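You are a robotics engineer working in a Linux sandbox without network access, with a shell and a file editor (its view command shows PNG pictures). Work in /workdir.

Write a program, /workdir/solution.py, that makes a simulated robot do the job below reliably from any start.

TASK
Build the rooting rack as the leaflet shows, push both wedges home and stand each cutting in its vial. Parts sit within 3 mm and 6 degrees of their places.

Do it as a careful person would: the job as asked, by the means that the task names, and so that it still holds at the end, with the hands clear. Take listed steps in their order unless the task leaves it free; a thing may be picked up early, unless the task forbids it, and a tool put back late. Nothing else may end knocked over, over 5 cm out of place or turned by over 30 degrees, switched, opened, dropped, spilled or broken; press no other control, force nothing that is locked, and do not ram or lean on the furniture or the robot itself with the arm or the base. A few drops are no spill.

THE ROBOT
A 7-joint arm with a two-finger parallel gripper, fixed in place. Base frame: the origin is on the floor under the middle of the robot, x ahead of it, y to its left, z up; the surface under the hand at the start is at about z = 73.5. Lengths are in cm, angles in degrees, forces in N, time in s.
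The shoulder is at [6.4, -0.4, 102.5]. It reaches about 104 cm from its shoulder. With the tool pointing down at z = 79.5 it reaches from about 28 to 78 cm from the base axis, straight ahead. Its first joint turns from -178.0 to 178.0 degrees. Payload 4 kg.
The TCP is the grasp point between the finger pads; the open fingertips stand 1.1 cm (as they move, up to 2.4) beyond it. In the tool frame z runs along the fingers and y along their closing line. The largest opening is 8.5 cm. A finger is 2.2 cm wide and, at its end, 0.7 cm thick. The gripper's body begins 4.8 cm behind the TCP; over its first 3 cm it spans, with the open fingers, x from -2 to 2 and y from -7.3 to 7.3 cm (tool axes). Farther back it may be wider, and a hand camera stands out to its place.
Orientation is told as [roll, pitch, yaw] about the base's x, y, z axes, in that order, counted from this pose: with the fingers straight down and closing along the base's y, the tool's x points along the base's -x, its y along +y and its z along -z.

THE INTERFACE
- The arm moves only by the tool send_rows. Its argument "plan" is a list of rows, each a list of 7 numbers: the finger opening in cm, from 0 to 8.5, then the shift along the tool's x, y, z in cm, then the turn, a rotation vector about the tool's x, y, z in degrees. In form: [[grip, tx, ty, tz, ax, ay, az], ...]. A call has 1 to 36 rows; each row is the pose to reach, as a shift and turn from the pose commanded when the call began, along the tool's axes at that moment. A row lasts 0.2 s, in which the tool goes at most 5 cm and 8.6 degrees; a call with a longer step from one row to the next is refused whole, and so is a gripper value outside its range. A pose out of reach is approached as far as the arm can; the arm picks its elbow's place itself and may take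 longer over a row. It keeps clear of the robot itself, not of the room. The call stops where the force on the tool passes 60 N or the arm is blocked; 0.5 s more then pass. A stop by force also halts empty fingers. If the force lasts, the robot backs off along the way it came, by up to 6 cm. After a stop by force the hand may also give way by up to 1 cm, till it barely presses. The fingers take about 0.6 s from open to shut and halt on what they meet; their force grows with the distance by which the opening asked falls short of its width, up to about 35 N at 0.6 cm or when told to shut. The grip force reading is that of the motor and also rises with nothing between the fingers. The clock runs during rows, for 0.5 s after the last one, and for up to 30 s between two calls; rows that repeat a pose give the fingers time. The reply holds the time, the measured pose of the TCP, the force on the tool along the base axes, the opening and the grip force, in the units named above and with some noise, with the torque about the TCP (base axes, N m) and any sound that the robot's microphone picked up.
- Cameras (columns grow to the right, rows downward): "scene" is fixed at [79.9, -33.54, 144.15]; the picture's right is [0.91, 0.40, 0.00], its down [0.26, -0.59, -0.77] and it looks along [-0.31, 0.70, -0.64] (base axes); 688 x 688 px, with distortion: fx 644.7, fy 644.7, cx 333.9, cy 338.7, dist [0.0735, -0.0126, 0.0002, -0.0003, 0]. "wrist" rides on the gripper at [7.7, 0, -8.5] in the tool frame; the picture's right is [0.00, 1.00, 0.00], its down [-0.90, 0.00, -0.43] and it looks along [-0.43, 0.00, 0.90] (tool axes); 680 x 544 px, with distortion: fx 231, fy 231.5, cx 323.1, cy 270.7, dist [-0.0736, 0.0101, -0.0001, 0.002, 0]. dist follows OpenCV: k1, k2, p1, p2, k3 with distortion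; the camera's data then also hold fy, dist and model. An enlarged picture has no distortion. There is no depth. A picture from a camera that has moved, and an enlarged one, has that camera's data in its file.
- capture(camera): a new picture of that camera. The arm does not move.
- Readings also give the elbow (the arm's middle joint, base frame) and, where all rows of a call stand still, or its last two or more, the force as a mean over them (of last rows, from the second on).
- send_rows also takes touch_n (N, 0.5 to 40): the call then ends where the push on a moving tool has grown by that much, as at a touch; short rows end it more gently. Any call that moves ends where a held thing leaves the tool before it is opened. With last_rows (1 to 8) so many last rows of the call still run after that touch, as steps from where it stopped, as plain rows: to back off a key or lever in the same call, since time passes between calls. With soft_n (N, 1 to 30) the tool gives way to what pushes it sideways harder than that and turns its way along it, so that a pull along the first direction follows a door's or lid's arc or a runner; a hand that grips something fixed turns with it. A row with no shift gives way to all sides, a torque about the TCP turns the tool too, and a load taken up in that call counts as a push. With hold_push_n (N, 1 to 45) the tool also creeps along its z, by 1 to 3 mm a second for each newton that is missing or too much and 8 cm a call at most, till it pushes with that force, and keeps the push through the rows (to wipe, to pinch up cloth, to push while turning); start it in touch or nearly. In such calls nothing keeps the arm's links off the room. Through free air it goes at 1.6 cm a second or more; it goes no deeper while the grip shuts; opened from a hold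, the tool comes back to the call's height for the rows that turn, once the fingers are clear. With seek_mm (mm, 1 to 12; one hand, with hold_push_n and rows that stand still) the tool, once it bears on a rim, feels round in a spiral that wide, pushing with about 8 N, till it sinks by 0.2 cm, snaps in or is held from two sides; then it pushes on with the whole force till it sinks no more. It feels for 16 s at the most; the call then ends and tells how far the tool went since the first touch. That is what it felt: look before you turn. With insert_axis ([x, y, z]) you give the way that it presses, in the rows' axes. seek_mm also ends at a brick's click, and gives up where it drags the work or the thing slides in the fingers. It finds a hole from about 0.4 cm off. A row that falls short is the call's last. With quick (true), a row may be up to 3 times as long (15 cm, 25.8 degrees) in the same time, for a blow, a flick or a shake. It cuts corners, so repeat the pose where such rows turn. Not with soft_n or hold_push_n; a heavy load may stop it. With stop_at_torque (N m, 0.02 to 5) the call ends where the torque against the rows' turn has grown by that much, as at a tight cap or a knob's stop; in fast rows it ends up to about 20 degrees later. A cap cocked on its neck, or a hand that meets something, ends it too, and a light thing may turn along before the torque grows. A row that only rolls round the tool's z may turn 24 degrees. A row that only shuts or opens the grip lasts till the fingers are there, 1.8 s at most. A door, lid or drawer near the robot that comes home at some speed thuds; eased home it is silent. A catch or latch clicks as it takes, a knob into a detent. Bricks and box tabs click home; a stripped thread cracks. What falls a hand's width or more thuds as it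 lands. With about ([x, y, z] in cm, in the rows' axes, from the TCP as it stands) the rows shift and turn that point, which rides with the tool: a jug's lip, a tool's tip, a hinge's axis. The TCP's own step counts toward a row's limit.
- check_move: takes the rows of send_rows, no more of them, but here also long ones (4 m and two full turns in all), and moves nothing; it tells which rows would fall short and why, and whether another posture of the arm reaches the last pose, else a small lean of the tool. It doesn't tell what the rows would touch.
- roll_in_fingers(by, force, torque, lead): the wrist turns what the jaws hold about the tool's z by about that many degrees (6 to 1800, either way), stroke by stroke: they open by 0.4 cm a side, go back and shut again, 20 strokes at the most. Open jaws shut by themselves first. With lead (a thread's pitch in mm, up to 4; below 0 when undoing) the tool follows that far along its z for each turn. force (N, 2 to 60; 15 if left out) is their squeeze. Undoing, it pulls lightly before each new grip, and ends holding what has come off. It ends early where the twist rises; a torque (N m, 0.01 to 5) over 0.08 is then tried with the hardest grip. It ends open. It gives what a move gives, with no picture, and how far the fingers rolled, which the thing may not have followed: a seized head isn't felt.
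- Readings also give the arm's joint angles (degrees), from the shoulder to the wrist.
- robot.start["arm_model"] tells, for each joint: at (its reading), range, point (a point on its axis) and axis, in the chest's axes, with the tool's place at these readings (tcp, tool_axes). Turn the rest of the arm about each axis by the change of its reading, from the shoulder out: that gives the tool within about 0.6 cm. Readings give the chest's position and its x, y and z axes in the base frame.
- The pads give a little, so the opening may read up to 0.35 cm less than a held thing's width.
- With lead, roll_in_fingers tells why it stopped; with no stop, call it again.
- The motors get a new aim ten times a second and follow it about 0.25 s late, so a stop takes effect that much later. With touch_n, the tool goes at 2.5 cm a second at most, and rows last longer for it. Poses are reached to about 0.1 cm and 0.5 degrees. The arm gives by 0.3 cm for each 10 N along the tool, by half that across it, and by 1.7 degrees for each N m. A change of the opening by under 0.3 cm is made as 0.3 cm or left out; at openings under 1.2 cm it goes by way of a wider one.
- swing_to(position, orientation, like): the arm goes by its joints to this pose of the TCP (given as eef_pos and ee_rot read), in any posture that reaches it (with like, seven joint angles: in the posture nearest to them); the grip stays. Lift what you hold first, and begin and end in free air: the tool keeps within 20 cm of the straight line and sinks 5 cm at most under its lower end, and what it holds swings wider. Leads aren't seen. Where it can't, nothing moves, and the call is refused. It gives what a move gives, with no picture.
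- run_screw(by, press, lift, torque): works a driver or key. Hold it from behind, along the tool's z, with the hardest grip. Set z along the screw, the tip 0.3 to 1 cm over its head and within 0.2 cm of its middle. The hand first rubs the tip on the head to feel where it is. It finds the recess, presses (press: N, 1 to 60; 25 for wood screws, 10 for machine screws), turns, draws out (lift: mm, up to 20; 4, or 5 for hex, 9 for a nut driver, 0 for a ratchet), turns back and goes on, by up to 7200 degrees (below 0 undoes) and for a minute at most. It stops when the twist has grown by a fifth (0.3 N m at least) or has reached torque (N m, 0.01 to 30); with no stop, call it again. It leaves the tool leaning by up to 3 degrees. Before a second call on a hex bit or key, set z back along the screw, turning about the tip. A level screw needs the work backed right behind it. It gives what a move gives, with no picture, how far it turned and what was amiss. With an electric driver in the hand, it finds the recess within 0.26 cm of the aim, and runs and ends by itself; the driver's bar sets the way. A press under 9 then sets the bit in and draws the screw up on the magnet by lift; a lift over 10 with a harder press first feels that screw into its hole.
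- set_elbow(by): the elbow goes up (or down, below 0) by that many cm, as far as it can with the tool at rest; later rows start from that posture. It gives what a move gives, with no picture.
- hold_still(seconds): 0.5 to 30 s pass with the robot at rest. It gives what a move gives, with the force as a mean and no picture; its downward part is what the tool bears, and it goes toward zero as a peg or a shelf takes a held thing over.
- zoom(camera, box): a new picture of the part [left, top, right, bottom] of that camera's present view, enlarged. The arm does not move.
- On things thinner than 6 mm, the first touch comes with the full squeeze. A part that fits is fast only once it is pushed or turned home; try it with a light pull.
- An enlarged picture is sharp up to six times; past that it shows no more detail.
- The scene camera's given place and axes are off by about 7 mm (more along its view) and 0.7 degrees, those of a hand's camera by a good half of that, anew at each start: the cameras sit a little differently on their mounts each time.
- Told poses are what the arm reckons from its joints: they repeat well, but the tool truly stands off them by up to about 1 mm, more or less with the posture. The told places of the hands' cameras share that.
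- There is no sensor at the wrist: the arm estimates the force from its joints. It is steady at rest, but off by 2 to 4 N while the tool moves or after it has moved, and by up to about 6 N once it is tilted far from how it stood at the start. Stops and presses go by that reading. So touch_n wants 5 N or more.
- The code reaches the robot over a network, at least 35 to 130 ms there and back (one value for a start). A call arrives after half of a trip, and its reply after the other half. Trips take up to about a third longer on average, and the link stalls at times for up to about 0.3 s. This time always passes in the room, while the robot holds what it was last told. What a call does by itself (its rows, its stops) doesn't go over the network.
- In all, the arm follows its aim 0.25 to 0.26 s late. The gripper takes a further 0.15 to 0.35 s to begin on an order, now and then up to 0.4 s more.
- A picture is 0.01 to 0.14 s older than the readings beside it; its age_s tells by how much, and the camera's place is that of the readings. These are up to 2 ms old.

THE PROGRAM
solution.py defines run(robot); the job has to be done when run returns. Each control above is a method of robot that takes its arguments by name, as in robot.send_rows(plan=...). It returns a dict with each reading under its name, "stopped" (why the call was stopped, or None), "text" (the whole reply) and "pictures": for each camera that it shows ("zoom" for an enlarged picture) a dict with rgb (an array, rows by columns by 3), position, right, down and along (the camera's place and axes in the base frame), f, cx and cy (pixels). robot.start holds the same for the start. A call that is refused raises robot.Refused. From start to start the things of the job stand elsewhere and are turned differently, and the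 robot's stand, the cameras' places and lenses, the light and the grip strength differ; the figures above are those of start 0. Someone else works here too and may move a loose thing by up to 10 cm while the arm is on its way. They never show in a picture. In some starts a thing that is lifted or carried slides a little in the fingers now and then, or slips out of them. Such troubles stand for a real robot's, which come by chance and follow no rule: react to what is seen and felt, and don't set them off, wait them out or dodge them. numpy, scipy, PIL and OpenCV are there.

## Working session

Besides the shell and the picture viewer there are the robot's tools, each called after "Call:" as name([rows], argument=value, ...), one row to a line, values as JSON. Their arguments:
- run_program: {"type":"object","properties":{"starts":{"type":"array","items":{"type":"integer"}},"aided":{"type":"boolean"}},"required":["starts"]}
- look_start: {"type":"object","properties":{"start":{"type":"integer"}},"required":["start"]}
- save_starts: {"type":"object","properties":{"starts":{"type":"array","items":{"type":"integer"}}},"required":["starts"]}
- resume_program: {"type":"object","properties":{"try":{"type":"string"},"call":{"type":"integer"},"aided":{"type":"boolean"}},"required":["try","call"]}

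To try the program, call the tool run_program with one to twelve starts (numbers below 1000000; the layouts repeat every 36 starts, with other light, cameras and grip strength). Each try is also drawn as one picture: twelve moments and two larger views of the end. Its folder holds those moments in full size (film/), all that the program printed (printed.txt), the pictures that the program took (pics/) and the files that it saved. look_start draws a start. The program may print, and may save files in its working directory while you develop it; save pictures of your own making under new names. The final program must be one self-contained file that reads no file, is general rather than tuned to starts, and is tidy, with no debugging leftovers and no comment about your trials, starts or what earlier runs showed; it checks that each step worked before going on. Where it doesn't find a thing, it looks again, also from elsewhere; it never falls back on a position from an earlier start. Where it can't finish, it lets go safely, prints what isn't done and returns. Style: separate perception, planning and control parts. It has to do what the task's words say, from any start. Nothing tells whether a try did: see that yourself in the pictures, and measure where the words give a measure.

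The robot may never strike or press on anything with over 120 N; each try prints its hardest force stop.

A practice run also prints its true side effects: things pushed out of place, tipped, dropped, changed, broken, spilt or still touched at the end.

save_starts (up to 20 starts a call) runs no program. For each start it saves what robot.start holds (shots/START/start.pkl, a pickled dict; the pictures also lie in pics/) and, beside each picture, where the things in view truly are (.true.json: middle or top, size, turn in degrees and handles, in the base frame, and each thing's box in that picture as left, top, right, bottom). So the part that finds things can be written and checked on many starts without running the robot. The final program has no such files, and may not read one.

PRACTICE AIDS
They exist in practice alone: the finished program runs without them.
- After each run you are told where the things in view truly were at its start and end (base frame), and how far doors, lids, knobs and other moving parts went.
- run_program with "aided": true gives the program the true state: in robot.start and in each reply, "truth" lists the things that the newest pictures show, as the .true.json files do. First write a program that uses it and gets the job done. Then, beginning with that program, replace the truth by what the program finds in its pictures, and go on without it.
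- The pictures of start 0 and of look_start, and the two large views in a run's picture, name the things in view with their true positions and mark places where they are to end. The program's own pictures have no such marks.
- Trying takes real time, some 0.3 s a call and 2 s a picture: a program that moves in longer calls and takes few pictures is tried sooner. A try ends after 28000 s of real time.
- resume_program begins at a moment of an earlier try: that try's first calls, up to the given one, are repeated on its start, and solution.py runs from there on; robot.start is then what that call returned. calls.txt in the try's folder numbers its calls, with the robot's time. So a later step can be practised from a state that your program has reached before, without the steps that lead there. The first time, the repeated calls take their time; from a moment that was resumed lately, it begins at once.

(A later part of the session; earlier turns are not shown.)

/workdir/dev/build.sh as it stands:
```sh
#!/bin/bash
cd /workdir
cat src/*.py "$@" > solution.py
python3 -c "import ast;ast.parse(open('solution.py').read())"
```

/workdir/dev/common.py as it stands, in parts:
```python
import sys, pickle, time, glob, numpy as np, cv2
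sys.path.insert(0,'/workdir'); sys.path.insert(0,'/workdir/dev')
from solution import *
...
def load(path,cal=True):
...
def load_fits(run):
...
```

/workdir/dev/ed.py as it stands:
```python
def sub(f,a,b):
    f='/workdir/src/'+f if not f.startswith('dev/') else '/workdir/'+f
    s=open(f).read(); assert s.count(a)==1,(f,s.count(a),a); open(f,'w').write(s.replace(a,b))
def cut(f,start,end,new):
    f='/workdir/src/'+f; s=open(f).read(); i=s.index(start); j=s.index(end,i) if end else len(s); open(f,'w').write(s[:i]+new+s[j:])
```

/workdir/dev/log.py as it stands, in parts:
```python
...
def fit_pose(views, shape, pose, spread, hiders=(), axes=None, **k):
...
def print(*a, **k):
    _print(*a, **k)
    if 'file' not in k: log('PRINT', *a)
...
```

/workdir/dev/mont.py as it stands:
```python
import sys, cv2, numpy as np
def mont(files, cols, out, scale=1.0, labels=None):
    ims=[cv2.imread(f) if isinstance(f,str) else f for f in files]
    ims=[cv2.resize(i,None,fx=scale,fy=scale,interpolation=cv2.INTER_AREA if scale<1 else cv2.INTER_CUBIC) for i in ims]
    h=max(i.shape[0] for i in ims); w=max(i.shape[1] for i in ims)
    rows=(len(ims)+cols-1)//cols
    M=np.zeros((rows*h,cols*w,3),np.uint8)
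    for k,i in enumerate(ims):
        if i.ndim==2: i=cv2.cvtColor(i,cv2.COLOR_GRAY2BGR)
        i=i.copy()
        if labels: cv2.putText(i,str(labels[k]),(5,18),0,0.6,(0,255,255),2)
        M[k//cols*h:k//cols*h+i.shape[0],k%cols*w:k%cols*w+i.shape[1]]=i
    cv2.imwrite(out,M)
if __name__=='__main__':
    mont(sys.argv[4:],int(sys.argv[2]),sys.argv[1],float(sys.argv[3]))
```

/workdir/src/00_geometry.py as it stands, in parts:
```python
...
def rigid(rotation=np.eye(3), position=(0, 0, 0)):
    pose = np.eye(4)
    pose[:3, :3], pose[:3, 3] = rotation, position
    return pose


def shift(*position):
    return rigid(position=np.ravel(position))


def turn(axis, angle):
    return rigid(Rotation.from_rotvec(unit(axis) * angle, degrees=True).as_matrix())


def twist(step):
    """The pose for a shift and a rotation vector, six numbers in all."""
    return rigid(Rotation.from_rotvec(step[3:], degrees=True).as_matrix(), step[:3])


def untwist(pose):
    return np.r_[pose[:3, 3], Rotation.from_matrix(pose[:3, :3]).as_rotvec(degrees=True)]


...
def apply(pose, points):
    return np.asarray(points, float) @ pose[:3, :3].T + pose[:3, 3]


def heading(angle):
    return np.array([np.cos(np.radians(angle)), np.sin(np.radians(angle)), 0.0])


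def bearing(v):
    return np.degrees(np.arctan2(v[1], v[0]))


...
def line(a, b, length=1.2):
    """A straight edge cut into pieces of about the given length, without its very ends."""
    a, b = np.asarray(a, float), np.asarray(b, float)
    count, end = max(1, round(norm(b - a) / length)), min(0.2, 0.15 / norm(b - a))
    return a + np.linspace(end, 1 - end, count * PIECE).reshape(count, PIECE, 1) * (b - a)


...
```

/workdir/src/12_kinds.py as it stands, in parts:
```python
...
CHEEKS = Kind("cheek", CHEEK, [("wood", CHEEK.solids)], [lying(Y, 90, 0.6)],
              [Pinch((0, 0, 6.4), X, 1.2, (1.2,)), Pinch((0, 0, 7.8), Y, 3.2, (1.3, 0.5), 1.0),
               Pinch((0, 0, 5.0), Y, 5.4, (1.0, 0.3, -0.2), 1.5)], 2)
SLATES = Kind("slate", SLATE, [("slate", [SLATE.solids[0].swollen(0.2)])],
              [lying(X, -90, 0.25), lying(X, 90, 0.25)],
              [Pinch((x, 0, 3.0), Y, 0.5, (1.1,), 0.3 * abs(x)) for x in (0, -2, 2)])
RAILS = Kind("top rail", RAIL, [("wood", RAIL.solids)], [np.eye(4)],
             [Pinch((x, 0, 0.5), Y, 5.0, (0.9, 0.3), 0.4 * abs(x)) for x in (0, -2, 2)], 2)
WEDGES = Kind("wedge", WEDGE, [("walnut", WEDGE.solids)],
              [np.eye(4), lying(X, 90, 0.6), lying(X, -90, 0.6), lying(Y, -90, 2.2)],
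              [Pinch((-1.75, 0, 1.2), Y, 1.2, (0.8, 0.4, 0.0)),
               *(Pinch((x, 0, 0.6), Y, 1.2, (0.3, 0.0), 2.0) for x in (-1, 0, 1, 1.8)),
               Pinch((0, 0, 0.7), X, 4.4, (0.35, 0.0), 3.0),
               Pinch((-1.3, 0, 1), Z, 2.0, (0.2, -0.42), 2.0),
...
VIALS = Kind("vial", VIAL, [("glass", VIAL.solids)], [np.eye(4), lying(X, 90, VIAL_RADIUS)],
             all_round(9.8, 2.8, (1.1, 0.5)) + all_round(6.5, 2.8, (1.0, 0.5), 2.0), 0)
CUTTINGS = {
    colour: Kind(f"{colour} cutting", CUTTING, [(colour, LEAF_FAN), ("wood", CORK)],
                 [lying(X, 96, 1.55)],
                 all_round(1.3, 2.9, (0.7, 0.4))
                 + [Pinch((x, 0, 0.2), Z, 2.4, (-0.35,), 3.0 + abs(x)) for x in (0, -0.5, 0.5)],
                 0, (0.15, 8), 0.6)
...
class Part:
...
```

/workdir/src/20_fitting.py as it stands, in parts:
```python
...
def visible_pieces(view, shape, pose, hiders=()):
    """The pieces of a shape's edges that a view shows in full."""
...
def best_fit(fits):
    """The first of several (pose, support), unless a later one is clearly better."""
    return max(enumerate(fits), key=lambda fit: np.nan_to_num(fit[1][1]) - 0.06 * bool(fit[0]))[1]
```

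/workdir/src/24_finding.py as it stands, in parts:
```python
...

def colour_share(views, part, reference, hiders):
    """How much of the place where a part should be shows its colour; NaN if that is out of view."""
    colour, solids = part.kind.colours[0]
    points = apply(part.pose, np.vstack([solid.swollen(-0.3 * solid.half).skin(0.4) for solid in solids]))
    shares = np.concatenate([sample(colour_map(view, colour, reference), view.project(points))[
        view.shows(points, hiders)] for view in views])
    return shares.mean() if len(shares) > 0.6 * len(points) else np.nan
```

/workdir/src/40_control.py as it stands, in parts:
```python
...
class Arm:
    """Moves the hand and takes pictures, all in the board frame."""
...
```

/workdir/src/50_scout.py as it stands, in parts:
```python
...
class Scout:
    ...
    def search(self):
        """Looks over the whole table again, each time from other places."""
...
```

```bash
cd /workdir; cat > exp/probe.py <<'EOF'

def run(robot):
    import re
    arm = Arm(robot); K = arm.kinematics; T0 = arm.aim
    out = open('probe.txt', 'w')
    def ask(poses):
        plan = [[8.5, *map(float, untwist(inv(T0) @ p))] for p in poses]
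        try: return robot.check_move(plan=plan)['text']
        except robot.Refused as e: return 'REFUSED ' + str(e)
    b0 = bearing(T0[:3, 3])
    for end in (175, -130):
      for r in (35, 45, 55, 70):
        for z in (80, 105):
            bs = np.linspace(b0, end, 36)
            way = [shift(r * heading(a) + z * Z) @ rigid(turn(Z, 0.6 * (a - b0))[:3, :3] @ T0[:3, :3]) for a in bs]
            t = ask(way); m = re.search(r'\(row (\d+): ([^;]*)', t)
            print(end, r, z, (round(bs[int(m[1]) - 1]), m[2]) if m else t[:80], file=out)
EOF
dev/build.sh exp/probe.py; cat > dev/t_b.py <<'EOF'
from common import *
import json
for d in sorted(glob.glob('shots/*'),key=lambda s:int(s.split('/')[1])):
    fs=glob.glob(d+'/pics/*scene*.true.json') or glob.glob(d+'/*scene*.true.json')
    t=json.load(open(fs[0])); t=t if isinstance(t,list) else t.get('things',t)
    b=[x for x in t if 'base' in x['name']]
    if b:
        T=shift(b[0]['centre'])@turn(Z,b[0]['yaw']); c=apply(T,[(x,y,0) for x in (-44,44) for y in (-23.5,9)])
        print(d,np.round(b[0]['centre'][:2]),b[0]['yaw'],[(round(bearing(p)),round(norm(p[:2]))) for p in c])
EOF
dev/py dev/t_b.py
```

```text
shots/0 [53. 44.] -45.0 [(85, 58), (71, 86), (-4, 67), (12, 92)]
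shots/4 [ 53. -12.] -90.0 [(48, 44), (28, 70), (-62, 63), (-42, 83)]
shots/8 [49. 40.] -45.0 [(88, 55), (72, 81), (-7, 64), (10, 88)]
shots/9 [58. -2.] -90.0 [(51, 55), (32, 79), (-53, 57), (-34, 81)]
shots/10 [49. 33.] -45.0 [(88, 48), (71, 75), (-13, 65), (5, 87)]
shots/12 [49. 47.] -45.0 [(89, 62), (74, 88), (-1, 64), (14, 90)]
shots/14 [46. 36.] -45.0 [(92, 51), (74, 77), (-11, 61), (8, 84)]
shots/15 [42. 40.] -45.0 [(96, 55), (77, 80), (-8, 57), (11, 81)]
shots/16 [49. 33.] -45.0 [(88, 48), (71, 75), (-13, 65), (5, 87)]
shots/17 [49. 33.] -45.0 [(88, 48), (71, 75), (-13, 65), (5, 87)]
shots/18 [49. 33.] -45.0 [(88, 48), (71, 75), (-13, 65), (5, 87)]
shots/19 [ 44. -53.] -135.0 [(-5, 58), (-19, 86), (-94, 67), (-78, 92)]
shots/20 [56. 40.] -45.0 [(81, 55), (68, 84), (-6, 71), (9, 95)]
shots/21 [42. 40.] -45.0 [(96, 55), (77, 80), (-8, 57), (11, 81)]
shots/22 [49. 47.] -45.0 [(89, 62), (74, 88), (-1, 64), (14, 90)]
shots/24 [49. 33.] -45.0 [(88, 48), (71, 75), (-13, 65), (5, 87)]
shots/25 [ 40. -49.] -135.0 [(-2, 55), (-18, 81), (-97, 64), (-80, 88)]
```

Call:
run_program(starts=[6])

```text
start 6: the program ran to its end; ended at 1 s after 16 calls; force stops 0; side effects: none; picture: runs/026_start6/film.png
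truly, at the start (base frame, cm): side cheek middle [27.3, 50.0, 79.6], turned -45.0 degrees; locking wedge middle [24.6, 66.0, 74.1], turned -44.0 degrees; side cheek middle [59.1, 18.1, 79.6], turned -45.0 degrees; locking wedge middle [49.4, 11.2, 75.4], turned -102.0 degrees; top rail middle [29.8, 20.6, 76.1], turned -45.0 degrees; rooting vial middle [38.1, 25.5, 79.9], turned 130.0 degrees; tradescantia cutting middle [62.0, 2.4, 75.8], turned 135.0 degrees; rooting vial middle [27.3, 33.0, 79.9], turned -179.0 degrees; pothos cutting middle [59.5, -9.7, 75.7], turned 42.0 degrees; rooting vial middle [48.2, 38.1, 79.9], turned 32.0 degrees; coleus cutting middle [44.0, 2.7, 75.8], turned -100.0 degrees; rooting vial middle [41.1, 45.3, 79.9], turned 158.0 degrees; philodendron cutting middle [57.9, 8.4, 75.8], turned -63.0 degrees; slate sign middle [20.3, 58.4, 76.8], turned -45.0 degrees
truly, at the end (base frame, cm): side cheek middle [27.3, 50.0, 79.6], turned -45.0 degrees; locking wedge middle [24.6, 66.0, 74.1], turned -44.0 degrees; side cheek middle [59.1, 18.1, 79.6], turned -45.0 degrees; locking wedge middle [49.4, 11.2, 75.4], turned -102.0 degrees; top rail middle [29.8, 20.6, 76.1], turned -45.0 degrees; rooting vial middle [38.1, 25.5, 79.9], turned 130.0 degrees; tradescantia cutting middle [62.0, 2.4, 75.8], turned 135.0 degrees; rooting vial middle [27.3, 33.0, 79.9], turned -179.0 degrees; pothos cutting middle [59.5, -9.7, 75.7], turned 42.0 degrees; rooting vial middle [48.2, 38.1, 79.9], turned 32.0 degrees; coleus cutting middle [44.0, 2.7, 75.8], turned -100.0 degrees; rooting vial middle [41.1, 45.3, 79.9], turned 158.0 degrees; philodendron cutting middle [57.9, 8.4, 75.8], turned -63.0 degrees; slate sign middle [20.3, 58.4, 76.8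], turned -45.0 degrees
```

```bash
cd /workdir; cat runs/026_start6/probe.txt
```

```text
175 35 80 (68, "the arm would meet the robot's body")
175 35 105 (47, "the arm would meet the robot's body")
175 45 80 (78, "the arm would meet the robot's body")
175 45 105 (58, "the arm would meet the robot's body")
175 55 80 (73, "the arm would meet the robot's body")
175 55 105 (68, "the arm would meet the robot's body")
175 70 80 (58, 'joint 7 at its end (1 is at the shoulder)')
175 70 105 (27, 'joint 6, 7 at its end (1 is at the shoulder)')
-130 35 80 (-40, 'joint 1 at its end (1 is at the shoulder)')
-130 35 105 (-58, 'joint 1 at its end (1 is at the shoulder)')
-130 45 80 (-36, 'joint 1 at its end (1 is at the shoulder)')
-130 45 105 (-40, 'joint 1 at its end (1 is at the shoulder)')
-130 55 80 (-33, 'joint 1 at its end (1 is at the shoulder)')
-130 55 105 (-29, 'joint 1 at its end (1 is at the shoulder)')
-130 70 80 (-18, 'joint 1 at its end (1 is at the shoulder)')
-130 70 105 (-7, 'joint 1, 6 at its end (1 is at the shoulder)')
```

```bash
cd /workdir; sed -i 's/for end in (175, -130)/for end in (178, -178)/; s/0.6 \* (a - b0)/0.85 * (a - b0)/; s/for z in (80, 105)/for z in (80, 95, 120)/' exp/probe.py; dev/build.sh exp/probe.py
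```

```text
(no output)
```

Call:
run_program(starts=[0])

```text
start 0: the program ran to its end; ended at 1 s after 24 calls; force stops 0; side effects: none; picture: runs/027_start0/film.png
truly, at the start (base frame, cm): side cheek middle [37.9, 60.6, 79.6], turned -45.0 degrees; locking wedge middle [26.0, 53.2, 75.4], turned -36.0 degrees; side cheek middle [69.8, 28.7, 79.6], turned -45.0 degrees; locking wedge middle [34.3, 49.9, 75.4], turned -43.0 degrees; top rail middle [40.4, 31.2, 76.1], turned -45.0 degrees; rooting vial middle [28.7, 66.8, 79.9], turned -136.0 degrees; tradescantia cutting middle [75.2, 24.7, 75.8], turned -2.0 degrees; rooting vial middle [36.1, 83.1, 74.9], turned 136.0 degrees; pothos cutting middle [45.0, 38.3, 75.8], turned 13.0 degrees; rooting vial middle [21.6, 69.7, 79.9], turned -154.0 degrees; coleus cutting middle [64.0, 1.5, 75.8], turned 114.0 degrees; rooting vial middle [18.3, 51.0, 79.9], turned -27.0 degrees; philodendron cutting middle [73.7, 8.9, 75.8], turned -62.0 degrees; slate sign middle [30.9, 69.0, 76.8], turned -45.0 degrees; work board middle [47.7, 38.5, 76.6], turned -45.0 degrees; rooting rack base middle [52.8, 43.6, 75.4], turned -45.0 degrees
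truly, at the end (base frame, cm): side cheek middle [37.9, 60.6, 79.6], turned -45.0 degrees; locking wedge middle [26.0, 53.2, 75.4], turned -36.0 degrees; side cheek middle [69.8, 28.7, 79.6], turned -45.0 degrees; locking wedge middle [34.3, 49.9, 75.4], turned -43.0 degrees; top rail middle [40.4, 31.2, 76.1], turned -45.0 degrees; rooting vial middle [28.7, 66.8, 79.9], turned -136.0 degrees; tradescantia cutting middle [75.2, 24.7, 75.8], turned -2.0 degrees; rooting vial middle [36.1, 83.1, 74.9], turned 136.0 degrees; pothos cutting middle [45.0, 38.3, 75.8], turned 13.0 degrees; rooting vial middle [21.6, 69.7, 79.9], turned -154.0 degrees; coleus cutting middle [64.0, 1.5, 75.8], turned 114.0 degrees; rooting vial middle [18.3, 51.0, 79.9], turned -27.0 degrees; philodendron cutting middle [73.7, 8.9, 75.8], turned -62.0 degrees; slate sign middle [30.9, 69.0, 76.8], turned -45.0 degrees; work board middle [47.7, 38.5, 76.6], turned -45.0 degrees; rooting rack base middle [52.8, 43.6, 75.4], turned -45.0 degrees
```

```bash
cd /workdir; cat runs/027_start0/probe.txt
```

```text
178 35 80 (151, "the arm would meet the robot's body")
178 35 95 (155, "the arm would meet the robot's body")
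178 35 120 (104, "the arm would meet the robot's body")
178 45 80 (143, "the arm would meet the robot's body")
178 45 95 (143, "the arm would meet the robot's body")
178 45 120 (123, "the arm would meet the robot's body")
178 55 80 (135, "the arm would meet the robot's body")
178 55 95 (131, "the arm would meet the robot's body")
178 55 120 (73, 'joint 6 at its end (1 is at the shoulder)')
178 70 80 (112, "the arm would meet the robot's body")
178 70 95 (92, 'joint 4 at its end (1 is at the shoulder)')
178 70 120 (42, 'joint 6 at its end (1 is at the shoulder)')
-178 35 80 (-172, 'joint 1, 7 at its end (1 is at the shoulder)')
-178 35 95 (-172, 'joint 1, 7 at its end (1 is at the shoulder)')
-178 35 120 (-172, 'joint 6, 7 at its end (1 is at the shoulder)')
-178 45 80 (-172, 'joint 1, 7 at its end (1 is at the shoulder)')
-178 45 95 (-172, 'joint 1, 7 at its end (1 is at the shoulder)')
-178 45 120 (-172, 'joint 1, 7 at its end (1 is at the shoulder)')
-178 55 80 (-172, 'joint 1, 7 at its end (1 is at the shoulder)')
-178 55 95 (-172, 'joint 1, 7 at its end (1 is at the shoulder)')
-178 55 120 (-78, 'joint 6 at its end (1 is at the shoulder)')
-178 70 80 (-128, 'joint 4 at its end (1 is at the shoulder)')
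-178 70 95 (-90, 'joint 4 at its end (1 is at the shoulder)')
-178 70 120 (42, 'joint 6 at its end (1 is at the shoulder)')
```

```bash
cd /workdir; cat > /tmp/e.py <<'EOF'
import sys; sys.path.insert(0,'/workdir/dev')
from ed import *
sub('24_finding.py','''def colour_share(''','''def held_pose(views, shape, expected, pads, hiders):
    """Fits a gripped part, which may have slid along the pads and swung about their closing line."""
    def fit(angle, reach, swing):
        return fit_pose(views, shape, pads @ turn(Y, angle) @ inv(pads) @ expected,
                        (reach, 0.1, reach, 0.3, swing, 0.3), hiders, pads, trust=100)

    best = fit(0, 0.12, 1)
    for angle in (0, -15, 15, -30, 30, -50, 50, -70, 70):
        if angle and not best[1] < 0.45:
            break
        pose, support = fit(angle, 0.7, 8)
        if norm(apply(pose, shape.skin) - apply(best[0], shape.skin), axis=1).max() > 0.25:
            best = best_fit([best, (pose, support)])
    return best


def colour_share(''')
EOF
python3 /tmp/e.py; dev/build.sh; cat > dev/t_h.py <<'EOF'
from common import *
rng=np.random.default_rng(int(sys.argv[1])); import collections
res=collections.defaultdict(list)
for run in sys.argv[2:]:
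    F=load_fits(run); seen=set()
    for f in F:
        if f['who']=='in_hand' and f['calls'][0] not in seen and f['s']>0.4 and (f['calls'][0]<260 or run=='024_start19'):
            seen.add(f['calls'][0]); V=f['get'](); pads=f['axes']@shift(0,0,1.3); sh=f['shape']; truth=f['out']
            row=[]
            for step in (np.zeros(6), np.r_[rng.normal()*0.3,0,rng.uniform(0.3,1.6),0,rng.normal()*5,0], np.r_[rng.normal()*0.3,0,rng.uniform(0,1.0),0,rng.uniform(12,50)*rng.choice([-1,1]),0], np.r_[5,0,5,0,120,0]):
                t=time.time(); p,s=held_pose(V,sh,pads@inv(twist(step))@inv(pads)@truth,pads,f['hiders'])
                e=norm(apply(p,sh.skin)-apply(truth,sh.skin),axis=1).max(); row.append(f"{e:.1f}/{s:.2f}")
            print(run[4:],f['name'],f['calls'][0],*row,round(time.time()-t,1),flush=True)
EOF
timeout 560 dev/py dev/t_h.py 0 024_start19
```

```text
start19 CHEEK 38 0.0/0.65 0.1/0.68 0.1/0.65 13.5/0.16 0.3
start19 CHEEK 43 0.0/0.67 0.0/0.65 0.1/0.62 12.4/0.24 0.3
start19 CHEEK 49 0.0/0.64 0.0/0.58 0.0/0.62 11.3/0.23 0.2
start19 CHEEK 73 0.0/0.70 0.0/0.68 0.0/0.68 15.6/0.30 0.3
start19 CHEEK 78 0.0/0.66 0.0/0.63 0.0/0.62 16.0/0.17 0.2
start19 CHEEK 84 0.0/0.61 0.0/0.60 0.0/0.60 15.4/0.22 0.2
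start19 CHEEK 90 0.0/0.65 0.1/0.58 0.0/0.63 16.0/0.21 0.2
start19 SLATE 115 0.0/0.70 0.2/0.64 3.4/0.58 13.4/0.54 0.2
start19 SLATE 120 0.0/0.76 0.5/0.69 3.4/0.49 13.3/0.48 0.2
start19 SLATE 126 0.0/0.76 1.3/0.54 2.5/0.56 15.2/0.42 0.2
start19 RAIL 149 0.0/0.67 0.0/0.67 0.0/0.64 38.5/0.24 0.3
start19 RAIL 154 0.0/0.64 0.0/0.65 0.0/0.61 38.4/0.21 0.3
start19 RAIL 162 0.0/0.59 0.1/0.58 0.1/0.57 38.6/0.14 0.3
start19 WEDGE 190 0.0/0.51 0.4/0.52 0.3/0.55 8.5/0.34 0.3
start19 WEDGE 195 0.0/0.60 1.1/0.34 0.4/0.44 7.8/0.34 0.2
start19 WEDGE 201 0.0/0.56 0.2/0.53 2.4/0.49 7.8/0.33 0.2
start19 WEDGE 206 0.0/0.58 3.2/0.37 0.1/0.54 8.1/0.36 0.2
start19 WEDGE 212 0.0/0.50 1.1/0.39 0.2/0.56 7.7/0.32 0.2
start19 WEDGE 247 0.0/0.60 0.2/0.74 0.2/0.73 11.9/0.34 0.2
start19 WEDGE 252 0.0/0.51 4.1/0.50 0.3/0.60 13.5/0.30 0.2
start19 WEDGE 258 0.0/0.41 4.0/0.45 6.2/0.46 11.6/0.29 0.2
start19 VIAL 314 0.0/0.42 0.4/0.40 0.2/0.42 15.9/0.24 0.3
start19 VIAL 326 0.0/0.51 1.4/0.32 0.2/0.53 17.7/0.20 0.3
start19 VIAL 347 0.0/0.50 0.1/0.50 0.6/0.52 17.2/0.21 0.3
start19 VIAL 352 0.0/0.50 0.1/0.51 1.2/0.40 17.4/0.21 0.3
start19 VIAL 359 0.0/0.49 1.4/0.32 0.0/0.51 17.5/0.19 0.3
start19 VIAL 381 0.0/0.50 0.2/0.49 0.3/0.49 17.7/0.21 0.3
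start19 VIAL 386 0.0/0.50 1.0/0.45 0.8/0.46 14.6/0.24 0.3
start19 VIAL 393 0.0/0.49 0.2/0.50 0.3/0.52 17.6/0.23 0.3
start19 VIAL 415 0.0/0.48 0.1/0.49 0.4/0.49 11.5/0.41 0.3
start19 VIAL 420 0.0/0.51 0.0/0.52 0.2/0.50 12.1/0.50 0.3
start19 VIAL 427 0.4/0.64 1.8/0.43 0.7/0.57 11.7/0.32 0.3
start19 CUTTING 453 0.0/0.74 0.0/0.76 1.0/0.62 11.8/0.57 0.3
start19 CUTTING 458 0.0/0.84 0.0/0.81 5.4/0.48 16.5/0.50 0.2
start19 CUTTING 464 0.0/0.70 0.4/0.62 0.0/0.66 16.1/0.44 0.2
start19 CUTTING 489 0.0/0.63 0.2/0.61 2.5/0.52 14.8/0.39 0.3
start19 CUTTING 513 0.0/0.69 1.5/0.51 1.5/0.52 14.3/0.33 0.3
start19 CUTTING 518 0.0/0.48 2.4/0.39 0.5/0.45 16.8/0.34 0.2
start19 CUTTING 524 0.0/0.54 1.9/0.35 2.5/0.39 14.3/0.29 0.2
start19 CUTTING 549 0.0/0.60 1.2/0.48 1.0/0.55 9.6/0.41 0.3
start19 CUTTING 572 0.0/0.73 0.9/0.56 1.0/0.53 17.1/0.24 0.3
start19 CUTTING 577 0.0/0.55 3.9/0.43 10.2/0.44 17.1/0.43 0.2
start19 CUTTING 583 0.0/0.64 2.7/0.41 0.6/0.55 17.9/0.29 0.2
start19 CUTTING 607 0.0/0.49 0.2/0.59 1.2/0.59 9.7/0.47 0.3
start19 CUTTING 631 0.0/0.61 1.0/0.50 2.5/0.48 15.8/0.32 0.3
start19 CUTTING 636 0.0/0.52 3.2/0.47 0.4/0.48 16.9/0.44 0.2
start19 CUTTING 642 0.0/0.49 1.4/0.51 1.9/0.50 17.2/0.39 0.3
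```

```bash
cd /workdir; cat > /tmp/e.py <<'EOF'
import sys; sys.path.insert(0,'/workdir/dev')
from ed import *
cut('24_finding.py','def held_pose(','def colour_share(','''def held_pose(views, shape, expected, pads, hiders):
    """Fits a gripped part, which may have slid along the pads and swung about their closing line."""
    def fit(pose, reach, swing, guesses):
        return fit_pose(views, shape, pose, (reach, 0.1, reach, 0.3, swing, 0.3), hiders, pads,
                        trust=100, guesses=guesses)

    def refined(pose):
        pose, support = fit(pose, 0.12, 1, 120)
        count = sum(len(visible_pieces(view, shape, pose, hiders)) for view in views)
        return np.nan_to_num(support - 0.28) * count, support, pose

    best = refined(expected)
    needed = 3 + 1.25 * max(best[0], 0)
    for swing, slide in itertools.product((0, -15, 15, -30, 30, -48, 48), (0, 0.8, 1.6)):
        if swing and best[1] > 0.62:
            break
        start = pads @ shift(slide * Z) @ turn(Y, swing) @ inv(pads) @ expected
        other = refined(fit(start, 0.5, 8, 300)[0])
        away = norm(apply(other[2], shape.skin) - apply(expected, shape.skin), axis=1).max()
        if other[0] > needed and away > 0.3:
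            best, needed = other, other[0]
    return best[2], best[1]


''')
EOF
python3 /tmp/e.py; dev/build.sh; timeout 570 dev/py dev/t_h.py 0 024_start19
```

```text
start19 CHEEK 38 0.0/0.65 0.1/0.66 0.1/0.66 14.5/0.06 1.4
start19 CHEEK 43 0.0/0.67 0.0/0.68 0.0/0.66 14.6/0.08 1.3
start19 CHEEK 49 0.0/0.64 0.0/0.64 0.0/0.64 14.5/0.04 1.4
start19 CHEEK 73 0.0/0.70 0.0/0.70 0.0/0.70 15.7/0.23 1.4
start19 CHEEK 78 0.0/0.66 0.0/0.66 0.0/0.66 16.0/0.17 1.3
start19 CHEEK 84 0.0/0.61 0.0/0.62 0.0/0.61 16.0/0.16 1.3
start19 CHEEK 90 0.0/0.65 0.0/0.66 0.0/0.66 16.0/0.10 1.3
start19 SLATE 115 0.0/0.70 0.2/0.71 0.2/0.67 15.5/0.41 1.1
start19 SLATE 120 0.0/0.76 0.1/0.77 0.3/0.68 14.0/0.48 1.1
start19 SLATE 126 0.0/0.76 0.3/0.73 2.4/0.57 12.7/0.47 1.1
start19 RAIL 149 0.0/0.67 0.0/0.67 0.0/0.67 36.5/0.12 1.5
start19 RAIL 154 0.0/0.64 0.0/0.64 0.0/0.64 36.3/0.06 1.7
start19 RAIL 162 0.0/0.59 0.1/0.61 0.1/0.59 36.3/0.08 1.7
start19 WEDGE 190 0.0/0.51 0.2/0.56 0.2/0.57 8.9/0.38 1.3
start19 WEDGE 195 0.0/0.60 0.2/0.58 0.1/0.59 7.9/0.15 1.0
start19 WEDGE 201 0.0/0.56 0.1/0.59 0.2/0.59 7.8/0.33 1.0
start19 WEDGE 206 0.0/0.58 0.1/0.57 0.1/0.58 7.9/0.16 1.0
start19 WEDGE 212 0.0/0.50 0.2/0.51 0.2/0.54 8.0/0.09 1.0
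start19 WEDGE 247 0.0/0.60 0.1/0.67 0.1/0.72 11.1/0.47 1.2
start19 WEDGE 252 0.0/0.51 0.1/0.60 0.2/0.61 13.4/0.37 1.1
start19 WEDGE 258 0.0/0.41 0.2/0.47 0.4/0.43 13.8/0.15 1.1
start19 VIAL 314 0.0/0.42 0.4/0.43 0.6/0.43 18.9/0.14 1.6
start19 VIAL 326 0.0/0.51 0.2/0.55 0.2/0.51 18.8/0.11 1.8
start19 VIAL 347 0.0/0.50 0.6/0.50 0.6/0.50 17.7/0.14 1.6
start19 VIAL 352 0.0/0.50 0.1/0.51 0.1/0.51 17.7/0.13 1.5
start19 VIAL 359 0.0/0.49 0.5/0.48 0.2/0.49 17.7/0.10 1.6
start19 VIAL 381 0.0/0.50 0.0/0.51 0.1/0.51 17.7/0.21 1.8
start19 VIAL 386 0.0/0.50 0.1/0.50 0.1/0.49 17.7/0.18 1.6
start19 VIAL 393 0.0/0.49 0.3/0.56 0.5/0.56 17.6/0.23 1.6
start19 VIAL 415 0.0/0.48 0.6/0.50 0.5/0.50 16.5/0.23 1.8
start19 VIAL 420 0.0/0.51 0.3/0.54 0.2/0.53 16.5/0.16 1.8
start19 VIAL 427 0.0/0.55 0.7/0.58 0.4/0.64 16.5/0.16 1.6
start19 CUTTING 453 0.0/0.74 0.0/0.74 0.0/0.74 13.3/0.61 1.4
start19 CUTTING 458 0.0/0.84 0.0/0.84 1.3/0.68 20.4/0.39 1.4
start19 CUTTING 464 0.0/0.70 0.0/0.69 0.0/0.70 16.2/0.41 1.5
start19 CUTTING 489 0.0/0.63 0.1/0.60 0.2/0.63 13.4/0.39 1.5
start19 CUTTING 513 0.0/0.69 1.5/0.51 0.2/0.63 17.0/0.18 1.6
start19 CUTTING 518 0.0/0.48 0.1/0.49 0.6/0.46 16.8/0.34 1.1
start19 CUTTING 524 0.0/0.54 0.7/0.48 0.1/0.57 16.8/0.22 1.4
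start19 CUTTING 549 0.0/0.60 0.2/0.59 0.4/0.63 10.8/0.03 1.3
start19 CUTTING 572 0.0/0.73 0.1/0.71 0.1/0.73 17.1/0.24 1.5
start19 CUTTING 577 0.0/0.55 0.0/0.54 3.0/0.45 17.1/0.43 1.2
start19 CUTTING 583 0.0/0.64 0.1/0.62 0.2/0.68 13.3/0.34 1.4
start19 CUTTING 607 1.3/0.60 1.3/0.60 1.2/0.59 10.9/0.05 1.6
start19 CUTTING 631 0.0/0.61 0.3/0.64 0.3/0.64 16.6/0.34 1.5
start19 CUTTING 636 0.0/0.52 0.3/0.54 0.2/0.56 16.6/0.41 1.2
start19 CUTTING 642 0.0/0.49 1.2/0.50 0.7/0.49 16.7/0.42 1.4
```

```bash
cd /workdir; cat > dev/t_s.py <<'EOF'
from common import *
K={'CHEEK':[CHEEKS],'SLATE':[SLATES],'RAIL':[RAILS],'WEDGE':[WEDGES],'VIAL':[VIALS],'CUTTING':list(CUTTINGS.values())}
for run in sys.argv[1:]:
    F=load_fits(run); ref=pickle.load(open(sorted(glob.glob(f'runs/{run}/state*.pkl'))[0],'rb'))['reference']; by={}
    for f in F:
        if f['who']=='check_seated': by.setdefault(f['calls'][0],[]).append(f)
    row=[]
    for c,fs in list(by.items())[:16 if '19' in run else 10]:
        V=fs[0]['get'](); p,s=best_fit([fit_pose(V,f['shape'],f['pose'],f['spread'],f['hiders'],**f['k']) for f in fs])
        sh=[max(colour_share(W,Part(k,p),ref,fs[0]['hiders']) for k in K[fs[0]['name']]) for W in (V,V[:1])]
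        row.append(f"{fs[0]['name'][:3]}{c} s{s:.2f} c{sh[0]:.2f}/{sh[1]:.2f}")
    print(run,' | '.join(row))
EOF
dev/py dev/t_s.py 024_start19 024_start1 024_start6
```

```text
024_start19 CHE55 s0.61 c0.79/0.87 | CHE96 s0.61 c0.80/0.89 | SLA132 s0.75 c0.27/0.12 | RAI170 s0.70 c0.92/0.95 | WED218 s0.62 c0.97/0.98 | WED230 s0.51 c0.96/0.99 | WED264 s0.55 c0.97/1.00 | WED276 s0.48 c0.99/0.99 | VIA332 s0.51 c0.31/nan | VIA365 s0.56 c0.24/nan | VIA399 s0.47 c0.22/nan | VIA433 s0.50 c0.41/nan | CUT470 s0.72 c0.52/0.69 | CUT530 s0.78 c0.37/0.39 | CUT589 s0.65 c0.28/0.32 | CUT648 s0.64 c0.52/0.57
024_start1 CHE55 s0.62 c0.90/0.98 | CHE89 s0.60 c0.65/0.92 | SLA125 s0.84 c0.29/0.21 | RAI165 s0.79 c0.90/0.92 | WED203 s0.71 c0.91/1.00 | WED215 s0.61 c0.98/0.97 | WED436 s0.19 c0.02/0.02 | WED448 s0.29 c0.05/0.02 | WED460 s0.35 c0.04/0.01 | WED472 s0.32 c0.04/0.00
024_start6 CHE55 s0.56 c0.93/0.98 | CHE90 s0.55 c0.88/0.97 | SLA126 s0.76 c0.31/0.14 | RAI166 s0.66 c0.94/0.96
```

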